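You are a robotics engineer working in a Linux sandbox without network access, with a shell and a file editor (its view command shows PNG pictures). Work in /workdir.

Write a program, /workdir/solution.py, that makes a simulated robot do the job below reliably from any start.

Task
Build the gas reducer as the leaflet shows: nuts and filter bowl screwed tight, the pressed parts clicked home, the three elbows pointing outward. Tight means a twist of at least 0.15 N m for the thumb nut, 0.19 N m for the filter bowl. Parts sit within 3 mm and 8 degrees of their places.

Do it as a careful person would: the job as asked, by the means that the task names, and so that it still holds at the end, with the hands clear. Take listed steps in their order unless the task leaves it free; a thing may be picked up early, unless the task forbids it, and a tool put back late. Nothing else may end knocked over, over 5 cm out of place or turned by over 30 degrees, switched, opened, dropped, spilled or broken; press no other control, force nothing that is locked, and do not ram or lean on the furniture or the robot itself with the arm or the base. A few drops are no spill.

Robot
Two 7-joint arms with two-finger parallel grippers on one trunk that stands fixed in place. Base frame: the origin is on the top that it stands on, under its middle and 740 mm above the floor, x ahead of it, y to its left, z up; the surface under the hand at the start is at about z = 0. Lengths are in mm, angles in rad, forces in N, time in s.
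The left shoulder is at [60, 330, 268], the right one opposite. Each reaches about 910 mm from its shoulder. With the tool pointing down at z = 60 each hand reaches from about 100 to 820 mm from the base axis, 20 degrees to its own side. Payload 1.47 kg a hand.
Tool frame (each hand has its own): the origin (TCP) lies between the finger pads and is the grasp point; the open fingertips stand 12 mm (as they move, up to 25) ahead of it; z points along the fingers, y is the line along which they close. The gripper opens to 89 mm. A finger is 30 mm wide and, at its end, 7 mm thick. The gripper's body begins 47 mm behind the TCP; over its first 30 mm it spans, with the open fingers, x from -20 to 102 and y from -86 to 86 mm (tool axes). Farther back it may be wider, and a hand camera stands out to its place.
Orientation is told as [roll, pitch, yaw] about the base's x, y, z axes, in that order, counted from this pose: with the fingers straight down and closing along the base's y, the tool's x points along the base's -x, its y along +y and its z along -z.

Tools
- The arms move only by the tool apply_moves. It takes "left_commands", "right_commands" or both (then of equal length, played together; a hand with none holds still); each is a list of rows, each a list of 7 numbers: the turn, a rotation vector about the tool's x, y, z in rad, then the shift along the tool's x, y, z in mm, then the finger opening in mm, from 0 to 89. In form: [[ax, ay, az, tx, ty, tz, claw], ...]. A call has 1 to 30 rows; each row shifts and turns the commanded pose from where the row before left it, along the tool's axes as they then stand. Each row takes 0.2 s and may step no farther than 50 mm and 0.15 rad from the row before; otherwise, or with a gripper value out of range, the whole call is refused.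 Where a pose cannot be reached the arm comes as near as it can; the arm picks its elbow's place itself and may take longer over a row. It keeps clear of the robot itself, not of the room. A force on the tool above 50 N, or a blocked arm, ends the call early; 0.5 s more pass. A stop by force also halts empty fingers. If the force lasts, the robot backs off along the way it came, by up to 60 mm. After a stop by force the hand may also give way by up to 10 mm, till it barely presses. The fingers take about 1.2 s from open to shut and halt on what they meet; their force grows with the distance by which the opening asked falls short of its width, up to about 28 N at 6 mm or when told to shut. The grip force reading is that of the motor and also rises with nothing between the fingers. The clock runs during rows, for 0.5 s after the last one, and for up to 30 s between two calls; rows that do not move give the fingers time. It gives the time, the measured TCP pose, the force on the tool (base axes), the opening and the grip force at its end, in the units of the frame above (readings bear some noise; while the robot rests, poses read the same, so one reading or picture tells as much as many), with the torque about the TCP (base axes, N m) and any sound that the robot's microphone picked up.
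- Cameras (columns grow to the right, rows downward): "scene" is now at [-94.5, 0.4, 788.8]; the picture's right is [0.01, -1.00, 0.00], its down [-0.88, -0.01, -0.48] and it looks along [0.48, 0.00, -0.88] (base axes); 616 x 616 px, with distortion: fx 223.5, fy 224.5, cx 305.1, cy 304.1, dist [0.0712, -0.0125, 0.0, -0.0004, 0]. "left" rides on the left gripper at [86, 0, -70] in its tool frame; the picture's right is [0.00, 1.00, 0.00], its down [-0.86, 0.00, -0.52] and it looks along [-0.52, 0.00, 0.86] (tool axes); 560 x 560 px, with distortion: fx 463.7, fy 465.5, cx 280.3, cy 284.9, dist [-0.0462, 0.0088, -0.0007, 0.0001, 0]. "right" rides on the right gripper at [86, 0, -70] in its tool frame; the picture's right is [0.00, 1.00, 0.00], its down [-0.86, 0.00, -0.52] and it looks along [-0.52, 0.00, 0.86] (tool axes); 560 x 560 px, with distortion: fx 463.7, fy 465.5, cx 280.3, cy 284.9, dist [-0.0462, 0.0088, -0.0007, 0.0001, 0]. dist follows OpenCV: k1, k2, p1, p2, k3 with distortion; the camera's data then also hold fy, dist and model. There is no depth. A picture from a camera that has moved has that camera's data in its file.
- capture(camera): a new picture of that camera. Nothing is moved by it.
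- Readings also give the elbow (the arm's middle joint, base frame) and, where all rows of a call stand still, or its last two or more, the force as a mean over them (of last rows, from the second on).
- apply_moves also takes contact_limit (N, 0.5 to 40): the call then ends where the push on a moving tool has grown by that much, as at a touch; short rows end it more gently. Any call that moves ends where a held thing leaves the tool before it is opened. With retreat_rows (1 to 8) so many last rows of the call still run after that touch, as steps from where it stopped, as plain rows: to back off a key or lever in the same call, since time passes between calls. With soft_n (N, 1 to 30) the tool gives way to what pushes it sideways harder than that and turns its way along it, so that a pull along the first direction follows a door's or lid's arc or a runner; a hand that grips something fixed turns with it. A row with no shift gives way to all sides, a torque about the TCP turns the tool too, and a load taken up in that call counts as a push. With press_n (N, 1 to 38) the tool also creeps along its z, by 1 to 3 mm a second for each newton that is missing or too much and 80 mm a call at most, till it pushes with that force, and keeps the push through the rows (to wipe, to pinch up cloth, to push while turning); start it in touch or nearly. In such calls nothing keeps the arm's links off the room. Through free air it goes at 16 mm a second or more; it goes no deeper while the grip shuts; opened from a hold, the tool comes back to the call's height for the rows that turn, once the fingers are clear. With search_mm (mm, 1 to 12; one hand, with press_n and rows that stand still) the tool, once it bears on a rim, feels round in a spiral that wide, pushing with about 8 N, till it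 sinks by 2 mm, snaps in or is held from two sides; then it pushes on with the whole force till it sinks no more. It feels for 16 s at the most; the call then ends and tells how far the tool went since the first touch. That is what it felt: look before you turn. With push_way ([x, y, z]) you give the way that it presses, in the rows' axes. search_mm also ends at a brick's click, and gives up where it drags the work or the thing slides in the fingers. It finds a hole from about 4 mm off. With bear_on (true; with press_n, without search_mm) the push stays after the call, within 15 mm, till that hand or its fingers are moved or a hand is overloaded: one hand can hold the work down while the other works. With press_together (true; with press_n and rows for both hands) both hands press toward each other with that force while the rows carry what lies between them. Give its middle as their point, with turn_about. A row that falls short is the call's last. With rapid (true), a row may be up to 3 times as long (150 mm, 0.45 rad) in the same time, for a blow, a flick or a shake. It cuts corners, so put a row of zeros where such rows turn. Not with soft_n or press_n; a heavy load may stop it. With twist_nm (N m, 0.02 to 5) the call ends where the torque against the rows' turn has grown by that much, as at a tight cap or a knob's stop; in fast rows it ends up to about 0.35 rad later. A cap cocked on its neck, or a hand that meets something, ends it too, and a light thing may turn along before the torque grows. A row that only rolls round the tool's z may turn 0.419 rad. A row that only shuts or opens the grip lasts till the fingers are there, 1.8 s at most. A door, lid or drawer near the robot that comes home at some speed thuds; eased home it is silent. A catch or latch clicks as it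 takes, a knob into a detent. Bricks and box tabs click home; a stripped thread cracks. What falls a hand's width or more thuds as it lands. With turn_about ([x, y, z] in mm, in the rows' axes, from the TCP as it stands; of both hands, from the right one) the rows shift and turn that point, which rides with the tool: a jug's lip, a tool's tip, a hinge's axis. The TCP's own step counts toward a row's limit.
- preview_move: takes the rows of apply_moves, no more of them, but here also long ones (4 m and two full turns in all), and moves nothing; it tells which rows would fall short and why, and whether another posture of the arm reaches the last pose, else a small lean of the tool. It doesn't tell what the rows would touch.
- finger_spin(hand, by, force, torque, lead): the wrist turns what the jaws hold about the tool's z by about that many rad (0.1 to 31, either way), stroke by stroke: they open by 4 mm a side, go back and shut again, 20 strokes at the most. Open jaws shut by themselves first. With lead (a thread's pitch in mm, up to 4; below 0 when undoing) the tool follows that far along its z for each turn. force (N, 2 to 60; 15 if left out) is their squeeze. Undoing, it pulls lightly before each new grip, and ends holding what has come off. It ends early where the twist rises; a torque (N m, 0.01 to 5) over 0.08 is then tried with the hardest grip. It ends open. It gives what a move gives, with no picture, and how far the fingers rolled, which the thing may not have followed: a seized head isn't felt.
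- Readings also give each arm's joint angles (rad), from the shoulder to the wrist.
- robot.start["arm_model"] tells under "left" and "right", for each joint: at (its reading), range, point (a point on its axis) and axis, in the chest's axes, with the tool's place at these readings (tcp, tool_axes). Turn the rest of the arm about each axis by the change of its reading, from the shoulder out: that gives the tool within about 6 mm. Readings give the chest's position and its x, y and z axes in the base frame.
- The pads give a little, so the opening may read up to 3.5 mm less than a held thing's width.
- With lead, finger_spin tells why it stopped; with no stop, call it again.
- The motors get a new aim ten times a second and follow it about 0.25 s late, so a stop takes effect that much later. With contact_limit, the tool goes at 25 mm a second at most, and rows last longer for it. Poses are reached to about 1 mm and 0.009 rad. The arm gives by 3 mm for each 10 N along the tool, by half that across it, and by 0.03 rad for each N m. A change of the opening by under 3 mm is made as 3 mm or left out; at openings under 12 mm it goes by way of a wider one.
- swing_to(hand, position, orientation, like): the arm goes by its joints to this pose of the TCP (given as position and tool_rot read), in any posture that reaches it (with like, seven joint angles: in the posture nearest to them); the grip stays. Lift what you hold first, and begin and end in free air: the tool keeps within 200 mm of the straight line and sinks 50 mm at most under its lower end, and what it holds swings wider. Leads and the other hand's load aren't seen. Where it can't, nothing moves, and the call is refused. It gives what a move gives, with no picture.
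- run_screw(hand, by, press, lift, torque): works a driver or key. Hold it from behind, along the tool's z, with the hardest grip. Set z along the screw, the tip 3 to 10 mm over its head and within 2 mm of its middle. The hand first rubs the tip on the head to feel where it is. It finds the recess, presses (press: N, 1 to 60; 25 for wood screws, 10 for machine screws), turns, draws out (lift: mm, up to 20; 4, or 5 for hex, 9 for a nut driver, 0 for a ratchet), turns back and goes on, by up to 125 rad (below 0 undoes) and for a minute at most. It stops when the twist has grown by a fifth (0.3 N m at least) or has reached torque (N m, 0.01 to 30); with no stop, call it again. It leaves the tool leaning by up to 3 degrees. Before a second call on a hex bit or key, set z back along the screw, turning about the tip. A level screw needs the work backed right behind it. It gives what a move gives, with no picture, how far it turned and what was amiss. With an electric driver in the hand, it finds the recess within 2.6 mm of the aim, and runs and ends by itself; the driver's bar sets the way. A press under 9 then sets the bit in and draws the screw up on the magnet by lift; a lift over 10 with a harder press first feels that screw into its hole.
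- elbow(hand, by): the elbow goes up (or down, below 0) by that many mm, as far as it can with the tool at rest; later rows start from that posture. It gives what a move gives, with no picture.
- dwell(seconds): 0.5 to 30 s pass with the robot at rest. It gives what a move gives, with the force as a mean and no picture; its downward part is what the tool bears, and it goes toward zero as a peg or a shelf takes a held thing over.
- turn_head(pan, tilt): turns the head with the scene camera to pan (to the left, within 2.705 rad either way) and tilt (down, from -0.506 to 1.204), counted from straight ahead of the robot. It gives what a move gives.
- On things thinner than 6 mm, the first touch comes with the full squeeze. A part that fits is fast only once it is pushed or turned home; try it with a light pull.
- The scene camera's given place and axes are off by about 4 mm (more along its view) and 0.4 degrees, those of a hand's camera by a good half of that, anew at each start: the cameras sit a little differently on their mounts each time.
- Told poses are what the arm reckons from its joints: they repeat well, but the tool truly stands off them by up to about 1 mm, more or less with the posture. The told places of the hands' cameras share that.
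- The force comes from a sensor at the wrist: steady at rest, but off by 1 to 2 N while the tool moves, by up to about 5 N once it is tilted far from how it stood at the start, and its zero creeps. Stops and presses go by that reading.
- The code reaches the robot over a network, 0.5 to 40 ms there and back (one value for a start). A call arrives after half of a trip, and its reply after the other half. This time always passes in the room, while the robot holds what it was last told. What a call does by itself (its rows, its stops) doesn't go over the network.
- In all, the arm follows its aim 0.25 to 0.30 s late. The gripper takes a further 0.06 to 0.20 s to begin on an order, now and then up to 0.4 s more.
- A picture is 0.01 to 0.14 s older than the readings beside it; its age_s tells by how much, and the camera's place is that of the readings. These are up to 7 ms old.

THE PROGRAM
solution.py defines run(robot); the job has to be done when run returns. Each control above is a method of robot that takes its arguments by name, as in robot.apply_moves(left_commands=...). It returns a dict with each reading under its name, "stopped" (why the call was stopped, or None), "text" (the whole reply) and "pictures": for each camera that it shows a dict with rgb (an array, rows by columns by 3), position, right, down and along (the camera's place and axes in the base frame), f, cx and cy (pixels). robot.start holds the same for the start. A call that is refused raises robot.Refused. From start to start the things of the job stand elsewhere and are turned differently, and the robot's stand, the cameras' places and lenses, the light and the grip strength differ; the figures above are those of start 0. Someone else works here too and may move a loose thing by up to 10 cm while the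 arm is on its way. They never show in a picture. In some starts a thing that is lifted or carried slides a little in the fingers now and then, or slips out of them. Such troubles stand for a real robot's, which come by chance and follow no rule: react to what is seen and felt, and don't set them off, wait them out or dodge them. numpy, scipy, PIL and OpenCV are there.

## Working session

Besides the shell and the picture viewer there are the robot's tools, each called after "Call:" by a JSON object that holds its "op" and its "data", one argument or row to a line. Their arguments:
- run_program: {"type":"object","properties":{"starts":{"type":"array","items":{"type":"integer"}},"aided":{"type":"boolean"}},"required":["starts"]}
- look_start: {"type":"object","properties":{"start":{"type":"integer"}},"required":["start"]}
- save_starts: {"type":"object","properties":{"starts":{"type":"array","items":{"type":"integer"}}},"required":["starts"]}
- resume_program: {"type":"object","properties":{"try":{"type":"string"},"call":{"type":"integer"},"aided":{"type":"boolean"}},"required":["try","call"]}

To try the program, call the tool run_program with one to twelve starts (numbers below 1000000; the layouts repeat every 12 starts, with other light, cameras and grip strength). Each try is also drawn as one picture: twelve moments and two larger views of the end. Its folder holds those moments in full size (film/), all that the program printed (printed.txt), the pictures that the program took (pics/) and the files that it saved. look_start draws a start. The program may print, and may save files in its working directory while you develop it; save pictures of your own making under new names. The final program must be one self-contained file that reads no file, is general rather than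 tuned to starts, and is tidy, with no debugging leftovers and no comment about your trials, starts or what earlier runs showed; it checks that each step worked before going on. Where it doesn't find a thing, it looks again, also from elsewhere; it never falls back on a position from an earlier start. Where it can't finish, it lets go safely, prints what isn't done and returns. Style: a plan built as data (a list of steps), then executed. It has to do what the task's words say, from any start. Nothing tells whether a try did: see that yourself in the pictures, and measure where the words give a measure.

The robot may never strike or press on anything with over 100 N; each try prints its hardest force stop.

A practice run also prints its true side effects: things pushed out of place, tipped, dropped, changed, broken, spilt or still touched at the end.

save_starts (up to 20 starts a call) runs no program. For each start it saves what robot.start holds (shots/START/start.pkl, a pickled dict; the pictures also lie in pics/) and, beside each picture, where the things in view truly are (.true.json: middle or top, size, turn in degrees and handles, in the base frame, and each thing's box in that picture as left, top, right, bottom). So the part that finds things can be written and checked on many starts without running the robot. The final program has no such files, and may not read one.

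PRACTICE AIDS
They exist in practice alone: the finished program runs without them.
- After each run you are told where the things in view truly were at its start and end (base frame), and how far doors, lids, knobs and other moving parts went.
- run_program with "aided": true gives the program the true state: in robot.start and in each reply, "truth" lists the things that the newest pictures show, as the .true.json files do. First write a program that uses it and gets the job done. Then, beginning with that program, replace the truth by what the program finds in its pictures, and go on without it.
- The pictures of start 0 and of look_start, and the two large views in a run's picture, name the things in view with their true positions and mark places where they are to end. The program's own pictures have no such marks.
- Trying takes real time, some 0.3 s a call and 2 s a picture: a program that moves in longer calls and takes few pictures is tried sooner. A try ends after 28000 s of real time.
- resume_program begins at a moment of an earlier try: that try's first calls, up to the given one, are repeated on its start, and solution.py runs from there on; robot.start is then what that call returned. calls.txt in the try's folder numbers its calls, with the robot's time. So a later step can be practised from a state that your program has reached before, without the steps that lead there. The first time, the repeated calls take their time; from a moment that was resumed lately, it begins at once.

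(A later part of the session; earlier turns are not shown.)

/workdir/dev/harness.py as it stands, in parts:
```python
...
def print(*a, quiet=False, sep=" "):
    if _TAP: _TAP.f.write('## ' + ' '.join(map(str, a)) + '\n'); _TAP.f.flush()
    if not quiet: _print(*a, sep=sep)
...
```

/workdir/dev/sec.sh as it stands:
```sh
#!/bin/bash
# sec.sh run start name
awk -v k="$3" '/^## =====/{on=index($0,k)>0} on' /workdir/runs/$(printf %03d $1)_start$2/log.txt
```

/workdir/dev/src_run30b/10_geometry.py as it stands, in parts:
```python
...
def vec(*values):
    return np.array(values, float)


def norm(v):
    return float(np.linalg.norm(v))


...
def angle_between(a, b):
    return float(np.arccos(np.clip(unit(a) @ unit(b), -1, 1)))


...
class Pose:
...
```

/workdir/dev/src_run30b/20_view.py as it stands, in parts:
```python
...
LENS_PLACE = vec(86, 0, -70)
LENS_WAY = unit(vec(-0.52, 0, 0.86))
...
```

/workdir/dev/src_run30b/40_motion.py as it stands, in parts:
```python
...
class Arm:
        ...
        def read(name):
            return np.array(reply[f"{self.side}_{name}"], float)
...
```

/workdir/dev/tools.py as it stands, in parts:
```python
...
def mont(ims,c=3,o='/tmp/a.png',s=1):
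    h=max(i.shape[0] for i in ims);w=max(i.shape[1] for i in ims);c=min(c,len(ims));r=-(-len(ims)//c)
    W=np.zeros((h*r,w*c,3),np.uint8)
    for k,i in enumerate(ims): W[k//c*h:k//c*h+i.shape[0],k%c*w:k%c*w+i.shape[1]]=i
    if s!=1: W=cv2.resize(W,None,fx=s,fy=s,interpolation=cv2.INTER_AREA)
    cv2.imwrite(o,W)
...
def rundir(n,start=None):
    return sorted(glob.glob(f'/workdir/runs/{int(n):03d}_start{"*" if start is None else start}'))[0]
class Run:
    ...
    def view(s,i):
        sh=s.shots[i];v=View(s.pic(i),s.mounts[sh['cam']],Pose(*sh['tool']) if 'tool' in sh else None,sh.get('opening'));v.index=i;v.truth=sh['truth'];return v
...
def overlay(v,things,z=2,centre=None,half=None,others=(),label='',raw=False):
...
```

```bash
cd /workdir && for s in 3 8 9; do echo "== $s"; dev/sec.sh 31 $s "thumb nut" | grep -E "^## (INJ|fallen|thumb|flip|move)" | cut -c1-120 | uniq | sed 's/^## //; s/ tries.*//' | tr '\n' '|' | cut -c1-4200; echo; done; echo; dev/sec.sh 31 9 "valve lever" | grep -E "^## (INJ|fallen|measure)" | cut -c1-120 | head -6
cat > /tmp/t.py <<'EOF'
exec(open('/workdir/dev/tools.py').read())
ims=[]
for st,idx,c in ((0,(96,97,98,99),(398,14,40)),(1,(83,84,85,86),(398,223,40)),(4,(111,112,113,114),(402,197,40))):
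    r=Run(31,st)
    for i in idx: ims.append(overlay(r.view(i),[],2,vec(*c),80,label=f'{st} {i}'))
mont(ims,4)
EOF
python3 /tmp/t.py
```

```text
== 3
move left yaw -2.88 tilt 0.0 open 34.1 to [384. 139.  72.] yaw -2.88|INJECT thumb nut pick 4 4 [  24. -180.   94.]|thumb nut: slip|move right yaw -1.83 tilt 0.0 open 34.1 to [384. 139.  72.] yaw -1.83|flip 0.9 0.52|thumb nut: the thumb nut slipped out of the fingers|move right yaw -3.14 tilt 0.3 open 34.1 to [ 480. -245.    0.] yaw -3.14|flip 0.67 0.81|move right yaw 0.0 tilt -0.6 open 34.1 to [ 475. -249.   23.] yaw -2.36|flip 0.8 0.62|move right yaw 1.16 tilt 0.95 open 34.1 to [ 480. -245.   10.] yaw -3.67|flip 0.82 0.48|move right yaw -1.83 tilt 0.0 open 34.1 to [384. 139.  72.] yaw -1.83|flip 0.86 0.51|move right yaw -1.31 tilt 0.0 open 34.1 to [306.  61.  72.] yaw -1.31|flip 0.83 0.5|INJECT thumb nut bring 5 6 [-39. -39. 117.]|thumb nut: slip over its place|thumb nut: the thumb nut does not show in its place|fallen [324.  40.  40.] [319.57  41.57  39.85] [-0.85 -0.02 -0.52] 0.5 94 0.19|move right yaw -3.14 tilt 0.0 open 34.1 to [305.  61.  72.] yaw -3.14|flip 0.87 0.51|fallen [324.  40.  40.] [319.98  41.44  40.75] [-0.86 -0.04 -0.5 ] 0.5 92 0.15|move right yaw -2.36 tilt 0.0 open 34.1 to [305. 138.  72.] yaw -2.35|flip 0.89 0.51|fallen [324.  40.  40.] [319.03  43.1   41.7 ] [-0.88  0.09  0.48] 0.5 72 0.13|fallen [324.  40.  40.] [320.2   41.95  39.94] [-0.83  0.01 -0.56] 0.51 92 0.27|thumb nut: the thumb nut cannot be reached from above|fallen [320.  36.  40.] [319.32  41.36  36.95] [-0.99 -0.   -0.12] 0.51 60 0.36|fallen [316.  52.  36.] [319.64  48.64  38.08] [-0.97  0.04  0.23] 0.45 40 0.24|fallen [308.  48.  16.] [312.73  50.5   17.83] [-1.   -0.   -0.01] 0.51 11 0.13|fallen [316.  36.  40.] [318.85  42.18  39.52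] [-0.83  0.06  0.56] 0.52 70 0.22|fallen [316.  48.  40.] [317.42  43.67  40.67] [-0.86  0.03 -0.5 ] 0.51 72 0.29|thumb nut: the thumb nut cannot be reached from above|fallen [324.  40.  40.] [319.03  42.57  37.9 ] [-0.83  0.    0.56] 0.53 77 0.42|fallen [312.  40.  36.] [316.93  41.02  33.26] [-0.86  0.01  0.51] 0.57 74 0.42|fallen [288.  40.  12.] [291.9   37.71  15.81] [-1.    0.02  0.  ] 0.84 56 0.26|fallen [284.  40.  16.] [279.86  36.89  15.39] [-0.73  0.07  0.68] 0.56 47 0.34|fallen [276.  32.  12.] [279.81  36.89  14.82] [-0.73  0.09  0.68] 0.56 47 0.34|move left yaw -1.9 tilt 0.0 open 28.1 to [383.  62.  72.] yaw -3.24|flip 0.4 0.44|thumb nut: the thumb nut does not show in its place|fallen [428.  52.  16.] [422.88  49.2   15.04] [-0.81 -0.    0.59] 0.53 88 0.59|fallen [420.  44.  12.] [422.81  49.17  15.2 ] [-0.81 -0.07  0.58] 0.52 88 0.59|fallen [416.  56.  16.] [423.25  49.97  15.09] [-0.84  0.04  0.54] 0.52 88 0.6|move right yaw -1.31 tilt 0.95 open 28.1 to [ 445. -245.    0.] yaw -1.83|flip 0.87 0.49|move right yaw -3.4 tilt 0.0 open 34.1 to [384.  61.  72.] yaw -3.4|flip 0.85 0.49|thumb nut: the thumb nut slipped out of the fingers|move right yaw -1.31 tilt 0.0 open 34.1 to [384.  61.  72.] yaw -1.31|flip 0.84 0.5|

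== 8
move left yaw -2.88 tilt 0.0 open 34.1 to [383. 239.  71.] yaw -2.88|INJECT thumb nut bring 8 10 [ 39.  39. 117.]|thumb nut: slip over its place|thumb nut: the thumb nut does not show in its place|move left yaw -2.62 tilt 0.0 open 34.1 to [383. 239.  72.] yaw -2.62|flip 0.57 0.74|move left yaw -4.45 tilt 0.0 open 34.1 to [383. 239.  72.] yaw -4.45|flip 0.36 0.35|thumb nut: the thumb nut is no longer where it was|move left yaw -1.05 tilt 0.0 open 34.1 to [383. 239.  72.] yaw -2.36|flip 0.66 0.78|move left yaw -3.93 tilt 0.95 open 34.1 to [170.  96.  23.] yaw -3.93|flip 0.7 0.52|move left yaw -3.4 tilt 0.0 open 34.1 to [383. 239.  72.] yaw -3.4|flip 0.8 0.49|move left yaw -4.19 tilt -0.45 open 34.1 to [165. 100.   0.] yaw -4.19|flip 0.77 0.45|INJECT thumb nut pick 1 4 [-281.  -36.   99.]|thumb nut: slip|thumb nut: the thumb nut cannot be reached from above|thumb nut: the right arm was stopped: stopped in row 30 (left hand): the arm was blocked (arm near the other arm); th|move left yaw 0.02 tilt 0.95 open 34.1 to [410.  -5.  10.] yaw 1.05|flip 0.69 0.37|INJECT thumb nut bring 10 20 [ -68. -217.  144.]|thumb nut: slip|move left yaw -3.4 tilt 0.0 open 34.1 to [306. 239.  71.] yaw -3.4|flip 0.82 0.49|move right yaw -0.79 tilt 0.0 open 34.1 to [383. 161.  71.] yaw -1.05|flip 0.81 0.47|INJECT thumb nut bring 0 11 [-149.  -83.  168.]|thumb nut: slip|move right yaw 0.0 tilt 0.95 open 34.1 to [410. -33.  18.] yaw -1.57|flip 0.69 0.58|move right yaw -2.88 tilt 0.0 open 34.1 to [383. 161.  71.] yaw -2.88|flip 0.41 0.4|thumb nut: the fingers did not close on the thumb nut as they should|move right yaw -1.32 tilt 1.08 open 34.1 to [410. -40.   9.] yaw -1.57|flip 0.83 0.49|move left yaw -4.19 tilt 0.0 open 34.1 to [383. 161.  71.] yaw -4.19|flip 0.84 0.48|

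== 9
move left yaw -3.93 tilt 0.0 open 34.1 to [384. 139.  72.] yaw -3.93|INJECT thumb nut pick 1 4 [130.  -1.  94.]|thumb nut: slip|move left yaw -2.09 tilt 0.0 open 34.1 to [384. 139.  72.] yaw -2.62|flip 0.86 0.47|move left yaw 1.57 tilt 0.0 open 34.1 to [306.  61.  72.] yaw -4.71|flip 0.84 0.47|INJECT thumb nut bring 0 5 [-25. -71. 112.]|thumb nut: slip over its place|thumb nut: the thumb nut does not show in its place|move left yaw -2.36 tilt 0.0 open 28.1 to [305.  61.  72.] yaw -2.88|flip 0.82 0.46|move left yaw -2.62 tilt -0.3 open 34.1 to [480. 420.   0.] yaw -2.62|flip 0.85 0.52|INJECT thumb nut bring 16 24 [148. 243. 146.]|thumb nut: slip|move left yaw -4.19 tilt 0.0 open 34.1 to [306. 138.  72.] yaw -4.18|flip 0.65 0.76|move left yaw -3.4 tilt 0.95 open 34.1 to [485. 424.  21.] yaw -2.36|flip 0.74 0.6|move left yaw -1.83 tilt 0.0 open 34.1 to [306. 138.  72.] yaw -2.61|flip 0.63 0.76|move right yaw -2.88 tilt 1.08 open 34.1 to [ 452. -210.   18.] yaw -3.14|flip 0.77 0.64|move right yaw -2.09 tilt 0.0 open 34.1 to [306. 138.  72.] yaw -2.09|flip 0.67 0.79|move left yaw -3.14 tilt 1.08 open 28.1 to [487. 420.  15.] yaw -3.14|flip 0.75 0.62|move left yaw -3.08 tilt 1.08 open 34.1 to [480. 420.   9.] yaw -3.14|flip 0.7 0.44|thumb nut: no grip was found for the thumb nut|move left yaw 1.57 tilt 0.0 open 34.1 to [306. 138.  72.] yaw -4.71|flip 0.84 0.45|move right yaw -2.36 tilt 0.0 open 34.1 to [384.  62.  72.] yaw -2.36|flip 0.81 0.45|INJECT thumb nut bring 6 10 [ 39. -39. 116.]|thumb nut: slip over its place|thumb nut: the thumb nut does not show in its place|move left yaw 1.31 tilt 0.0 open 34.1 to [384.  61.  72.] yaw 1.31|flip 0.65 0.77|move right yaw -3.14 tilt 1.08 open 34.1 to [ 487. -281.   15.] yaw -3.14|flip 0.8 0.65|move right yaw -4.19 tilt 0.0 open 34.1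 to [384.  61.  72.] yaw -3.4|flip 0.42 0.44|thumb nut: the part left the fingers on its way in over its place|thumb nut: the thumb nut does not show in its place|fallen [396. 204.  16.] [398.9  203.08  10.39] [-0.99  0.01  0.11] 0.42 68 0.04|fallen [340.  32.  36.] [338.48  38.49  36.53] [-0.74 -0.04  0.67] 0.52 75 0.4|fallen [340.  44.  40.] [337.77  38.26  36.91] [-0.02  0.   -1.  ] 0.67 102 0.45|thumb nut: the thumb nut cannot be reached from above|fallen [336.  32.  36.] [337.76  38.77  36.73] [-0.71  0.03  0.7 ] 0.56 77 0.6|fallen [396. 204.  16.] [397.74 203.65  10.  ] [-0.95 -0.05  0.31] 0.42 65 -0.0|fallen [340.  44.  40.] [337.19  38.29  37.65] [-0.85  0.    0.53] 0.54 74 0.6|thumb nut: the thumb nut cannot be reached from above|fallen [396. 200.  16.] [399.03 205.96  12.84] [-0.98 -0.02  0.18] 0.44 61 -0.04|fallen [332.  36.  36.] [337.57  37.97  36.41] [-0.67 -0.02  0.75] 0.52 77 0.43|fallen [340.  44.  40.] [337.87  37.9   36.77] [-0.74 -0.09  0.66] 0.54 77 0.42|fallen [344.  32.  36.] [337.71  37.79  36.32] [-0.74  0.05  0.67] 0.55 76 0.42|fallen [396. 204.  16.] [397.64 203.76  10.94] [-0.92 -0.04  0.38] 0.48 53 0.03|fallen [344.  40.  36.] [338.47  35.88  35.14] [-1.   -0.01  0.08] 0.53 62 0.46|fallen [336.  32.  40.] [337.5   37.08  34.8 ] [-0.84  0.01  0.54] 0.53 72 0.39|fallen [332.  44.  40.] [337.49  37.5   35.49] [-0.84 -0.04  0.55] 0.55 72 0.39|fallen [396. 204.  16.] [394.71 200.9   14.65] [-0.99  0.    0.13] 0.41 81 -0.04|fallen [344.  40.  40.] [337.75  38.58  37.31] [-0.68 -0.14  0.72] 0.52 78 0.42|fallen [336.  32.  36.] [338.58  37.84  35.86] [-0.76 -0.02  0.65] 0.55 76 0.41|fallen [336.  52.  76.] [336.85  48.2   76.83] [-0.99 -0.02 -0.15] 0.42 90 0.25|fallen [332.  44.  40.] [337.69  38.56  38.89] [-0.    0.01 -1.  ] 0.64 113 0.48|thumb nut: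 the thumb nut cannot be reached from above|fallen [396. 204.  16.] [395.49 201.68  14.46] [-0.95  0.03  0.32] 0.47 76 0.0|fallen [344.  36.  40.] [336.85  37.89  34.56] [-0.75 -0.02  0.66] 0.65 78 0.61|fallen [396. 200.  16.] [398.46 202.36  10.92] [-1.    0.01 -0.  ] 0.42 66 -0.0|fallen [332.  32.  40.] [336.52  35.05  37.14] [-0.72 -0.04  0.7 ] 0.52 76 0.42|fallen [340.  40.  36.] [336.86  35.22  36.4 ] [ 0.01  0.   -1.  ] 0.71 100 0.47|fallen [348.  20.  40.] [347.41  14.6   38.91] [-0.73 -0.02  0.69] 0.52 81 0.71|fallen [352.   8.  36.] [347.39  10.66  34.55] [-1.   -0.   -0.01] 0.56 73 


## INJECT valve lever bring 6 8 [ -0.  11. 101.]
## measure 1 [-0.09 -0.08 -0.83] [-0.03  0.  ] yaw -1.2 0.21 457
## measure 2 [0.11 0.01 0.23] [ 0.11 -0.05] yaw 4.5 0.25 890
## measure 3 [ 0.1   0.11 -0.38] [0.03 0.09] yaw 3.6 0.26 1277
## fallen [356. 100.  32.] [346.07 102.53  40.67] [0.17 0.9  0.41] 0.84 52 0.67
## fallen [356. 100.  32.] [345.97 102.44  40.33] [0.16 0.91 0.39] 0.8 52 0.65
```

View /tmp/a.png

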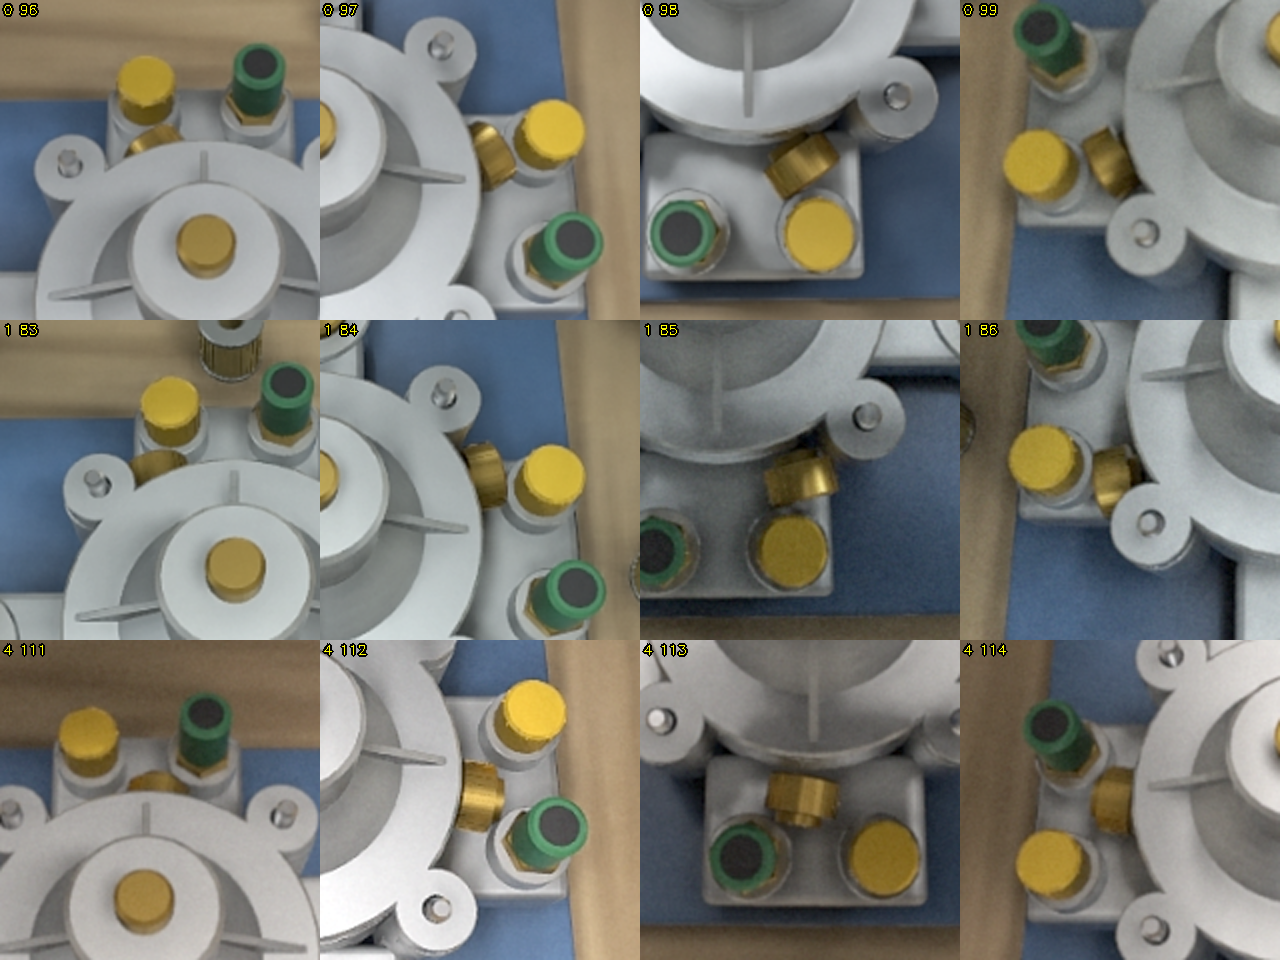

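```bash
cd /workdir && cat > dev/slips.py <<'EOF'
import glob,re,sys,numpy as np
n=0;runs=0
for d in sorted(glob.glob('/workdir/runs/0*')):
    k=int(d.split('/')[-1][:3])
    if k<int(sys.argv[1]): continue
    try: L=open(d+'/log.txt').read().split('\n')
    except: continue
    if sum('## =====' in l for l in L)<8: continue
    runs+=1;body=None;out=[]
    for i,l in enumerate(L):
        if l.startswith('## calibrate'): body=np.array(re.search(r'\[(.*?)\]',l).group(1).split(),float)
        if l.startswith('## ====='): name=l[9:]
        if 'left the tool' in l and not l.startswith('##'):
            p=np.array(eval(re.search(r'-> (\[.*?\])',l).group(1)))-body
            out.append(f'{name}{p.round().astype(int).tolist()}'.replace(' ',''));n+=1
    if out: print(d.split('/')[-1],*out)
print(n,'slips in',runs,'runs')
EOF
python3 dev/slips.py 15
```

```text
023_start24 valvelever[-57,130,151]
023_start29 filterbowl[14,83,135]
023_start30 valvelever[-178,-96,97] thumbnut[175,-305,90]
028_start39 thumbnut[22,-178,94]
028_start41 cover[36,255,157] waterelbow[112,-287,143]
028_start43 adjustercap[6,-149,155]
028_start45 waterelbow[109,-193,96]
030_start51 gaselbow[-144,-9,166] waterelbow[77,-158,143]
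030_start58 thumbnut[97,-197,94]
030_start69 cover[118,291,157] thumbnut[55,30,118]
031_start3 thumbnut[24,-180,94] thumbnut[100,-345,93] filterbowl[203,313,95] gaselbow[-174,-18,92] gaselbow[-101,-18,108]
031_start8 inletbung[-93,-75,142] waterelbow[-89,-81,93]
031_start9 thumbnut[37,-43,95]
22 slips in 41 runs
```

```bash
cd /workdir && for s in 4 6; do echo "== $s"; grep -n -B9 -A3 -E "force on the tool|above 50|overload" runs/031_start$s/log.txt | cut -c1-330 | head -16; done; echo == 8;  grep -n -B8 -A2 "near the other arm" runs/031_start8/log.txt | cut -c1-300 | head -14
```

```text
== 4
105-## width 0.1
106-80 t173.7 apply_moves {'left':(4,[0.01,0.0,0.0,-0.66,0.47,-65.1],0.0)} -> [105.4,-83.4,91.9] [-0.002,0.003,2.033] [-0.4,0.0,-0.1] [0.0,-0.05,0.0] 17.6 27.3 q[1.4,0.0,0.1,2.4,-0.0,0.7,0.4] 
107-81 tNone preview_move {'left':(9,[0.0,-0.0,-0.33,109.77,-248.17,65.77],0.0)} ->  every row is in reach
108-82 t176.3 apply_moves {'left':(10,[0.0,-0.0,-0.33,109.53,-248.28,0.77],0.0)} -> [368.2,-33.6,91.7] [-0.003,0.002,2.358] [-0.2,0.0,0.0] [-0.01,-0.02,0.0] 17.6 27.7 q[1.1,0.2,-0.2,2.2,0.1,0.7,0.0] 
109-83 tNone capture {'camera':'left'} -> #21 
110-## hold [-0.23 -0.1  -0.2 ] [ 0.    0.71 -0.  ] 0.86
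111-## hold [ 0.16 -0.11 -0.54] [ 0.    1.61 -0.  ] 0.87
112-84 t177.1 apply_moves {'left':(1,[-0.0,-0.02,0.0,0.79,-0.24,0.0],0.0)} -> [369.7,-34.5,92.2] [0.0,-0.017,2.349] [-0.5,-0.2,0.2] [0.02,-0.07,0.0] 17.6 28.0 q[1.1,0.2,-0.2,2.2,0.1,0.8,0.0] 
113-85 t180.1 apply_moves {'left':(2,[0.0,0.0,0.0,0.99,0.1,61.89],0.0),'contact_limit':5} -> [369.2,-34.0,29.3] [0.0,-0.017,2.349] [-0.3,-0.2,0.2] [0.03,-0.04,0.01] 17.6 27.4 q[1.0,0.4,-0.2,2.2,0.1,0.6,-0.0] 
114:86 t181.8 apply_moves {'left':(8,[0.0,0.0,0.0,0.14,0.01,9.0],0.0),'contact_limit':3} -> [369.3,-34.1,26.6] [0.0,-0.017,2.349] [-0.5,-0.1,0.7] [0.03,-0.06,0.01] 17.6 27.7 q[1.0,0.4,-0.2,2.2,0.1,0.6,-0.0] stopped in row 6 (left hand): the force on the tool changed by as much as was asked; the commanded pose now lies on the row
115-87 t183.3 apply_moves {'left':(3,[0.0,0.0,0.0,0.0,0.0,0.0],26.6)} -> [369.3,-34.1,26.5] [0.0,-0.017,2.349] [-0.6,0.0,0.5] [-0.01,-0.08,0.01] 26.4 0.0 q[1.0,0.4,-0.2,2.2,0.1,0.6,-0.0] 
116-88 t186.1 apply_moves {'left':(9,[0.0,0.0,0.0,-0.88,0.0,-51.99],46.6)} -> [369.4,-34.1,78.7] [0.0,-0.016,2.353] [-0.2,0.0,0.4] [0.0,-0.03,0.0] 46.4 0.0 q[1.0,0.3,-0.2,2.2,0.1,0.7,0.0] 
117-89 tNone preview_move {'left':(2,[-0.0,0.02,-0.0,28.01,-0.04,-36.65],89.0)} ->  every row is in reach
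--
135-100 t200.2 apply_moves {'left':(4,[-0.0,0.0,0.0,52.66,0.46,-37.5],0.0)} -> [365.3,-23.4,93.2] [0.003,0.949,2.358] [0.0,0.6,0.2] [-0.02,0.01,-0.05] 17.6 28.2 q[1.6,0.5,-0.8,2.8,-0.1,-1.0,0.4] 
136-101 tNone preview_move {'left':(23,[0.26,-1.01,-1.99,161.39,-233.33,-60.66],0.0)} ->  every row is in reach
== 6
182-133 t284.3 apply_moves {'right':(4,[0.0,-0.0,-0.0,52.93,0.38,-37.28],0.0)} -> [447.1,-179.3,93.3] [0.002,0.949,-0.78] [0.4,0.8,0.7] [-0.14,-0.02,0.09] 17.7 27.5 q[-0.3,0.6,0.4,1.9,0.5,1.4,-2.5] 
183-134 tNone preview_move {'right':(20,[-0.03,-0.06,4.19,49.26,-91.5,205.95],0.0)} ->  every row is in reach
184-135 t291.0 apply_moves {'right':(30,[-0.01,-0.04,3.45,-3.65,-40.05,119.76],0.0)} -> [247.3,-112.0,145.0] [0.387,-0.873,1.864] [0.2,0.7,0.7] [-0.13,-0.03,0.07] 17.7 27.5 q[-0.1,-0.2,0.4,2.6,0.8,1.4,0.9] 
185-136 t293.8 apply_moves {'right':(11,[-0.02,-0.02,0.74,26.1,-2.9,48.8],0.0)} -> [208.0,-116.3,94.8] [0.888,-0.421,1.11] [0.3,0.7,1.0] [-0.16,-0.07,0.08] 17.7 27.8 q[-0.1,-0.1,0.4,2.8,0.9,1.2,1.5] 
186-137 tNone capture {'camera':'right'} -> #33 
187-## hold [ 0.7  -0.36 -0.31] [-0.   -0.32 -0.  ] 0.88
188-## hold [ 1.01 -0.35 -0.64] [-0.08 -0.41 -0.  ] 0.9
189-138 t294.6 apply_moves {'right':(1,[0.0,0.0,0.0,0.16,-0.13,-0.27],0.0)} -> [208.1,-116.3,94.9] [0.888,-0.421,1.11] [0.6,0.7,0.7] [-0.12,-0.01,0.1] 17.7 27.4 q[-0.1,-0.1,0.4,2.8,0.9,1.2,1.5] 
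190-139 t297.6 apply_moves {'right':(2,[0.0,0.0,0.0,24.31,-42.6,34.65],0.0),'contact_limit':5} -> [207.9,-117.0,34.6] [0.888,-0.412,1.103] [0.3,0.7,1.1] [-0.16,-0.06,0.08] 17.7 27.5 q[-0.1,0.2,0.4,2.7,0.9,1.0,1.4] 
191:140 t299.3 apply_moves {'right':(8,[0.0,0.0,0.0,3.64,-6.38,5.19],0.0),'contact_limit':3} -> [208.7,-116.8,31.0] [0.888,-0.414,1.103] [0.8,0.4,1.7] [-0.15,-0.06,0.08] 17.7 28.1 q[-0.1,0.2,0.4,2.7,0.9,1.0,1.4] stopped in row 6 (right hand): the force on the tool changed by as much as was asked; the commanded pose now lies on t
192-141 t300.7 apply_moves {'right':(3,[0.0,0.0,0.0,0.0,0.0,0.0],20.9)} -> [208.4,-116.7,31.2] [0.89,-0.412,1.103] [-0.3,0.8,2.4] [-0.12,0.01,0.08] 20.4 0.0 q[-0.1,0.2,0.4,2.7,0.9,1.0,1.4] 
193-142 t303.4 apply_moves {'right':(9,[0.0,0.0,0.0,-20.82,37.03,-29.99],40.9)} -> [208.0,-117.1,82.5] [0.89,-0.42,1.101] [0.5,0.4,0.8] [-0.11,-0.02,0.07] 40.8 0.0 q[-0.1,-0.0,0.4,2.8,0.9,1.2,1.4] 
194-143 tNone preview_move {'right':(15,[-0.36,0.47,-3.39,-21.27,-21.62,-23.86],89.0)} ->  every row is in reach
--
239-175 t382.6 apply_moves {'left':(4,[-0.0,0.0,-0.0,52.86,0.28,-38.0],0.0)} -> [181.0,-91.6,94.2] [-0.003,0.953,1.763] [0.5,-1.2,0.5] [0.14,-0.03,-0.02] 18.0 27.8 q[1.5,0.4,-0.3,2.9,-0.2,-1.1,0.1] 
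240-176 tNone preview_move {'left':(26,[0.26,-1.0,-2.02,324.86,-202.25,-24.16],0.0)} ->  every row is in reach
== 8
1129-## there [ 0.73 -0.65  0.  ] 0.85 0.83
1130-744 t1660.9 apply_moves {'right':(3,[0.0,0.0,0.0,0.0,0.0,0.0],0.0)} -> [79.4,163.9,88.9] [-0.599,0.0,-2.752] [0.3,-1.2,-0.9] [0.21,0.09,-0.05] 0.0 22.4 q[0.5,0.3,1.1,2.5,1.1,-0.0,-0.0] 
1131-745 t1663.5 apply_moves {'right':(3,[0.0,-0.0,-0.0,-0.33,21.91,33.58],0.0),'contact_limit':4} -> [78.6,164.7,49.4] [-0.599,0.0,-2.752] [0.3,-1.3,-0.9] [0.22,0.09,-0.05] 0.0 22.8 q[0.5,0.6,1.1,2.4,1.1,-0.3,-0.1] 
1132-746 t1665.7 apply_moves {'right':(8,[0.0,-0.0,-0.0,0.11,5.58,7.8],0.0),'contact_limit':3} -> [78.9,165.1,41.3] [-0.598,0.0,-2.744] [0.5,-1.4,-0.6] [0.21,0.1,-0.03] 0.0 22.6 q[0.5,0.6,1.1,2.4,1.0,-0.3,-0.1] stopped in row 8 (right hand): the force on the tool changed by as much as was asked; the
1133-747 t1671.4 apply_moves {'right':(26,[0.0,0.0,0.0,-0.2,33.06,-22.52],0.0),'press_n':4,'push_way':[-1.3877787807814457e-17,0.5629906739810929,0.8264632484329324]} -> [93.2,129.6,22.7] [-0.607,0.0,-2.742] [-1.0,1.7,4.9] [0.3,0.15,-0.07] 0.0 22.5 q[0.3,0.8,1.2,2.6,0.9,-0.4,-0.1] 
1134-748 t1672.8 apply_moves {'right':(4,[0.0,0.0,0.0,-0.01,-1.73,-1.34],0.0)} -> [94.0,128.2,22.7] [-0.599,0.0,-2.742] [0.3,-1.1,-0.3] [0.18,0.08,-0.03] 0.0 22.4 q[0.3,0.8,1.2,2.6,0.9,-0.4,-0.1] 
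1135-749 t1674.8 apply_moves {'right':(7,[0.0,0.0,0.0,0.0,-34.96,-51.21],0.0)} -> [94.1,127.8,84.1] [-0.599,0.002,-2.746] [0.3,-1.1,-0.8] [0.19,0.09,-0.05] 0.0 22.7 q[0.2,0.4,1.4,2.6,1.1,-0.1,-0.1] 
1136-750 tNone preview_move {'right':(20,[0.07,-0.34,-3.53,6.93,-141.17,12.22],89.0)} ->  every row is in reach
1137:751 t1681.6 apply_moves {'right':(30,[-0.03,-0.34,-2.92,4.14,-141.77,-187.98],89.0)} -> [78.0,129.4,315.5] [0.129,0.08,-0.112] [0.4,-0.9,-0.5] [0.15,0.09,-0.02] 88.8 0.1 q[-0.7,0.3,2.3,2.0,-0.2,1.2,-1.4] stops so far: 1 | stopped in row 30 (left hand): the arm was blocked (arm near the other ar
1138:## thumb nut: the right arm was stopped: stopped in row 30 (left hand): the arm was blocked (arm near the other arm); the commanded pose is now the measured one
1139-## ===== thumb nut
1140-752 tNone preview_move {'right':(16,[-0.1,-0.21,3.77,-724.21,573.39,-59.66],89.0)} ->  every row is in reach
```

```bash
cd /workdir && cat runs/031_*/log.txt | grep -o "stopped in row.*" | sed 's/[0-9]\+/N/g; s/(\(left\|right\) hand)//' | cut -c1-110 | sort | uniq -c | sort -rn | head -20; for s in 4 6; do echo "== $s"; grep -n -m1 -B7 -A1 "stops so far" runs/031_start$s/log.txt | cut -c1-330 ; done
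```

```text
    307 stopped in row N : the force on the tool changed by as much as was asked; the commanded pose now lies on the r
     48 stopped in row N : it sank and bears again, or is held from two sides; the commanded pose is now the measured 
      8 stopped in row N : the held thing left the tool; the commanded pose is now the measured one
      2 stopped in row N : the force on the tool passed its limit at N N (the readings are from after the stop); the c
      2 stopped in row N : the arm was blocked (arm near the other arm); the commanded pose is now the measured one
== 4
296-## there [ 0.78 -1.    0.  ] 0.46 0.51
297-203 t369.4 apply_moves {'left':(1,[0.0,0.0,0.0,0.28,0.03,8.84],25.7)} -> [439.0,531.7,80.1] [0.002,0.005,2.1] [-0.4,-0.2,0.1] [0.04,-0.06,0.01] 26.0 0.1 q[-0.1,0.1,-0.4,2.4,0.1,0.7,-1.6] 
298-204 t372.4 apply_moves {'left':(5,[0.0,0.0,0.0,-0.0,0.0,47.95],25.7),'contact_limit':6} -> [439.1,531.8,32.8] [0.0,0.005,2.1] [-0.4,0.0,0.3] [0.0,-0.06,0.01] 26.0 0.1 q[-0.1,0.3,-0.4,2.4,0.2,0.5,-1.7] 
299-205 tNone capture {'camera':'left'} -> #44 
300-## flip 0.41 0.42
301-## there [ 1.11 -1.05  0.  ] 0.39 0.45
302-## between [437.98 535.84   7.14] up [0. 0. 1.] off [-1.08  0.15  0.69]
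303:206 t375.2 apply_moves {'left':(3,[0.0,0.0,0.0,0.0,0.0,0.0],3.6999999999999993)} -> [440.2,532.7,36.7] [-0.001,0.003,2.094] [-0.6,-0.3,1.6] [0.03,-0.02,0.02] 3.5 0.1 q[-0.1,0.2,-0.4,2.4,0.2,0.5,-1.7] stops so far: 1, the hardest at 50 N | stopped in row 3 (left hand): the force on the tool passed its limit at 50 N (the readi
304-## width -8.2
== 6
788-## no move 0
789-## no move 0
790-544 tNone preview_move {'right':(21,[-0.21,0.14,-1.97,-11.76,-75.65,79.27],89.0)} ->  every row is in reach
791-545 t1124.9 apply_moves {'right':(18,[-0.21,0.14,-1.97,-11.76,-25.65,17.07],89.0)} -> [462.7,-185.9,89.7] [0.002,-0.001,2.751] [-0.1,-0.2,0.4] [0.03,-0.03,-0.02] 88.7 0.0 q[-0.5,0.1,0.9,2.4,-0.2,0.7,0.9] 
792-546 tNone capture {'camera':'right'} -> #104 
793-## there [-0.8   0.42  0.  ] 0.76 0.7
794-547 t1127.5 apply_moves {'right':(3,[0.0,0.0,0.0,0.0,0.0,0.0],0.0)} -> [462.6,-186.0,89.6] [0.004,0.0,2.749] [-0.2,-0.2,0.1] [0.03,-0.03,-0.02] 0.0 23.2 q[-0.5,0.1,0.9,2.4,-0.2,0.7,0.9] 
795:548 t1130.8 apply_moves {'right':(4,[0.0,-0.0,0.0,-1.12,-0.25,62.34],0.0),'contact_limit':4} -> [460.9,-185.9,28.1] [-0.005,-0.005,2.749] [0.0,-0.2,0.4] [0.04,-0.01,-0.01] 0.0 0.1 q[-0.4,0.3,0.7,2.4,-0.4,0.5,1.0] stops so far: 1, the hardest at 50 N | stopped in row 4 (right hand): the force on the tool passed its limit at 5
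796-549 t1132.3 apply_moves {'right':(4,[0.0,0.0,0.0,0.01,-50.0,0.25],0.0),'contact_limit':6} -> [466.8,-173.7,28.7] [-0.005,-0.005,2.747] [-0.2,0.0,0.0] [0.01,-0.05,-0.02] 0.0 0.0 q[-0.4,0.4,0.7,2.4,-0.4,0.6,1.1] stops so far: 1, the hardest at 50 N | stopped in row 1 (right hand): the force on the tool changed by as much as wa
```

```bash
cd /workdir && cat > dev/near.py <<'EOF'
def near(r,xy,lo=0,hi=9999,n=4,name=None):
    c=[]
    for i,sh in enumerate(r.shots):
        if 'tool' in sh and lo<=i<=hi:
            T=Pose(*sh['tool']); d=np.subtract(xy,T(LENS_PLACE))
            if angle_between(d,T.R@LENS_WAY)<0.4: c.append((round(norm(d)),i))
    return sorted(c)[:n]
def after(run,st,text,k=0):
    import re
    L=open(rundir(run,st)+'/log.txt').read().split(text)[k+1]
    return int(re.search(r'-> #(\d+)',L).group(1))
EOF
cat dev/near.py >> dev/tools.py; rm dev/near.py
cat > /tmp/t.py <<'EOF'
exec(open('/workdir/dev/tools.py').read())
ims=[]
for st,txt,xy,span,z,h in ((5,'INJECT main spring',(419,159,20),14,2,80),(5,'INJECT cover',(409,217,35),14,1,160),(5,'INJECT ring magnet',(109,266,10),30,2,80),(9,'INJECT valve lever',(346,102,40),9,1,160)):
    r=Run(31,st); lo=after(31,st,txt); c=near(r,xy,lo,lo+span); print(st,txt,lo,c)
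    for d,i in (c*4)[:4]: ims.append(overlay(r.view(i),[],z,vec(*xy),h,label=f'{st} {i} {d}'))
mont(ims,4)
EOF
python3 /tmp/t.py;  dev/sec.sh 31 5 "ring magnet" | grep -E "^## (INJ|fallen|ring|flip|move|there|seen)" | cut -c1-120 | uniq | sed 's/^## //; s/ tries.*//' | tr '\n' '|' | cut -c1-2000
```

```text
5 INJECT main spring 54 [(288, 56), (298, 62), (323, 60), (326, 59)]
5 INJECT cover 226 [(325, 231), (328, 228), (335, 232), (384, 230)]
5 INJECT ring magnet 410 [(437, 428)]
9 INJECT valve lever 39 [(159, 39), (212, 40), (216, 41), (276, 45)]
seen ring magnet[294. 280.]1|move left yaw -2.62 tilt -0.3 open 34.7 to [345. 189.  64.] yaw -2.62|there [-0.12  0.    0.  ] 0.79 0.78|there [0.55 0.32 0.  ] 0.69 0.67|INJECT ring magnet bring 2 4 [ -2.  86. 122.]|ring magnet: slip over its place|ring magnet: the ring magnet does not show in its place|seen cover[410. 217.]1? filter bowl[477. 424.]-0? water elbow[142. -24.]0? thumb nut[185.  74.]1 ring magnet[111. 267|seen water elbow[146. -20.]0? water elbow[ 439. -184.]0 gas elbow[ 367. -197.]0 adjuster cap[ 147. -162.]1 thumb nut[|fallen [368.  20.  36.] [365.23  21.8   32.26] [-1.  -0.  -0.1] 0.57 19 0.6|fallen [272. 100.  36.] [272.61 101.65  31.41] [-1.    0.   -0.01] 0.59 15 0.65|fallen [324.  20.  36.] [322.88  21.2   32.35] [-0.99  0.02  0.15] 0.57 22 0.45|fallen [416.  84.  72.] [413.76  85.94  65.75] [-0.99  0.04  0.15] 0.39 54 -0.13|fallen [392. 120.  40.] [393.67 120.46  41.86] [-1.   -0.02 -0.07] 0.41 28 0.1|fallen [396. 108.  36.] [396.07 112.76  38.86] [-1.   -0.01 -0.06] 0.34 30 0.08|there [-1.14 -0.75  0.  ] 0.44 -0.03|ring magnet: the ring magnet is no longer where it was|seen cover[411. 220.]1? water elbow[144. -23.]0 adjuster cap[ 146. -165.]1? thumb nut[185.  72.]1 ring magnet[109. 26|seen cover[408. 219.]1?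 water elbow[ 440. -190.]0? gas elbow[ 367. -199.]0? thumb nut[186.  71.]1? thumb nut[435. -72|fallen [324.  20.  36.] [321.97  21.75  31.83] [-1.    0.   -0.07] 0.66 18 0.66|there [ 2.82 -1.29  0.  ] 0.43 -0.17|ring magnet: the ring magnet is no longer where it was|seen water elbow[ 439. -184.]0 water elbow[145. -20.]0 gas elbow[ 367. -198.]0 adjuster cap[ 146. -162.]1? thumb nut[|seen cover[411. 217.]1? spring seat[140. 499.]1 thumb nut[184.  74.]1 ring magnet[107. 269.]0?|fallen [368.  20.  36.] [365.43  21.34  30.07] [-1.   -0.01  0.04] 0.56 14 0.73|fallen [272. 100.  36.] [273.45 101.19  40.19] [-0.9  -0.08  0.43] 0.53 46 -0.13|fallen [324.  20.  36.] [321.96  20.89  29.16] [-1.   -0.01 -0.  ] 0.61 10 0.71|fallen [392. 120.  40.] [391.28
```

View /tmp/a.png

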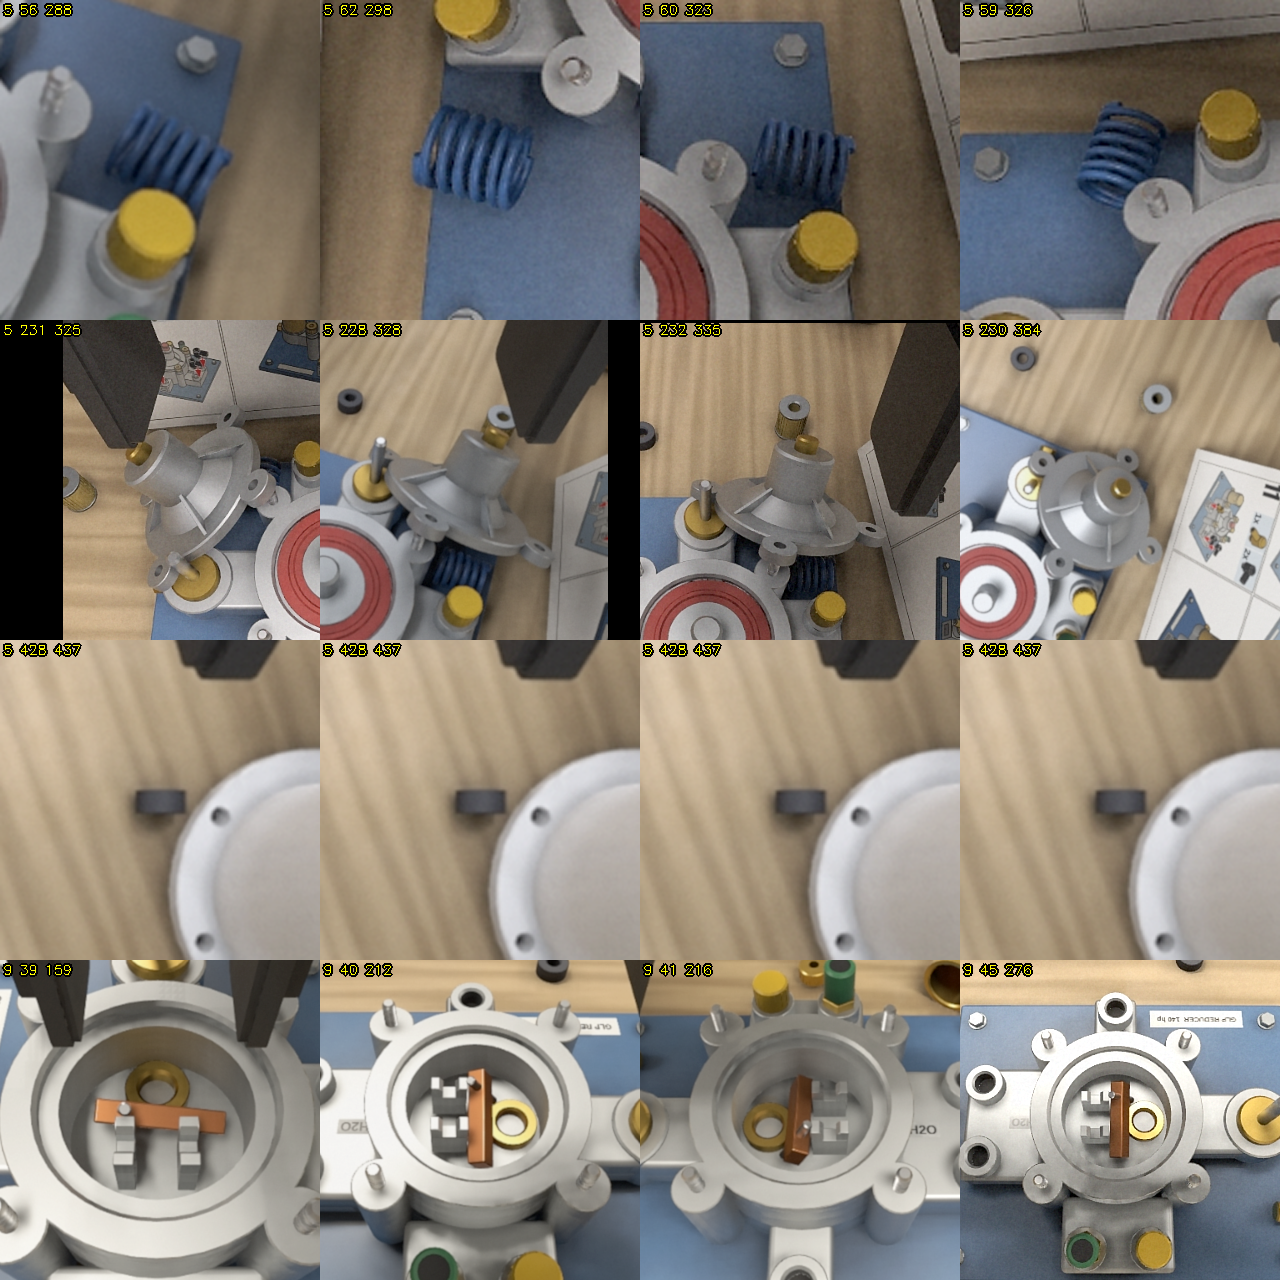

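```bash
cd /workdir && cat dev/measures.py dev/remeasure.py | cut -c1-260; dev/sec.sh 31 9 "valve pin" | grep -E "^## (INJ|meas)"
```

```text
"""Collects the examine pictures of a run: (start, step index, shot, body pose, logged measure)."""
import re
def measures(n,starts):
    out=[]
    for s in starts:
        L=open(rundir(n,s)+'/log.txt').read().split('\n'); k=-1; name=None; failed=False; shot=None; body=None; last=None
        for l in L:
            if l.startswith('## ====='):
                nm=l[9:]
                if not (nm==name and failed): k+=1
                name=nm; failed=False; last='set'
            elif name and l.startswith('## '+name+':') and 'over its place' not in l: failed=True
            elif 'capture' in l and '-> #' in l: shot=int(l.split('-> #')[1].split()[0])
            elif l.startswith('## body'):
                v=list(map(float,re.findall(r'-?\d+\.?\d*(?:e[-+]\d+)?',l)))
                if v[4]>.35 and v[5]>400: body=flat_pose(*v[:4])
            elif l.startswith('## pressed'): last='press'
            elif l.startswith('## spun'): last='screw'
            elif l.startswith('## measure'):
                v=list(map(float,re.findall(r'-?\d+\.?\d*(?:e[-+]\d+)?',l)))
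                out.append(dict(start=s,k=k,shot=shot,body=body,nv=int(v[0]),off=v[1:4],yaw=v[6],score=v[7],after=last)); 
                if last=='set': last='point'
    return out
exec(open('/workdir/dev/tools.py').read()); exec(open('/workdir/dev/measures.py').read())
def dbg(*a): print('   ',*a)
n=int(sys.argv[1]); M=measures(n,list(map(int,sys.argv[2].split(',')))); names=sys.argv[3:]; R={}; views=[]
for m in M:
    st=PLAN[m['k']]
    if not any(x in st.kind.name for x in names): continue
    r=R.get(m['start']) or Run(n,m['start']); R={m['start']:r}
    v=r.view(m['shot']).within(m['body']); views=views[:m['nv']-1]+[v]
    j=Job.__new__(Job); j.built={d:d.at(d.seat) for d in PLAN[:m['k']]}
    print(m['start'],m['k'],m['shot'],m['after'],m['off'],m['yaw'],m['score'],end=' | ');t=time.time()
    f=j.measure(st,views,st.yaw+m['yaw']/57.3)
    if not st.admits(f.pose): print('      NOT ADMITTED')
print(time.time()-t)
## INJECT valve pin bring 12 17 [  0.  12. 126.]
## measure 1 [-0.   -0.05  2.15] [0.01 0.08] yaw -90.0 0.4 261
## measure 2 [ 0.01 -0.06  2.13] [-0.01  0.07] yaw -90.0 0.45 493
## measure 3 [-0.06 -0.1   2.24] [0.02 0.09] yaw -90.0 0.45 725
```

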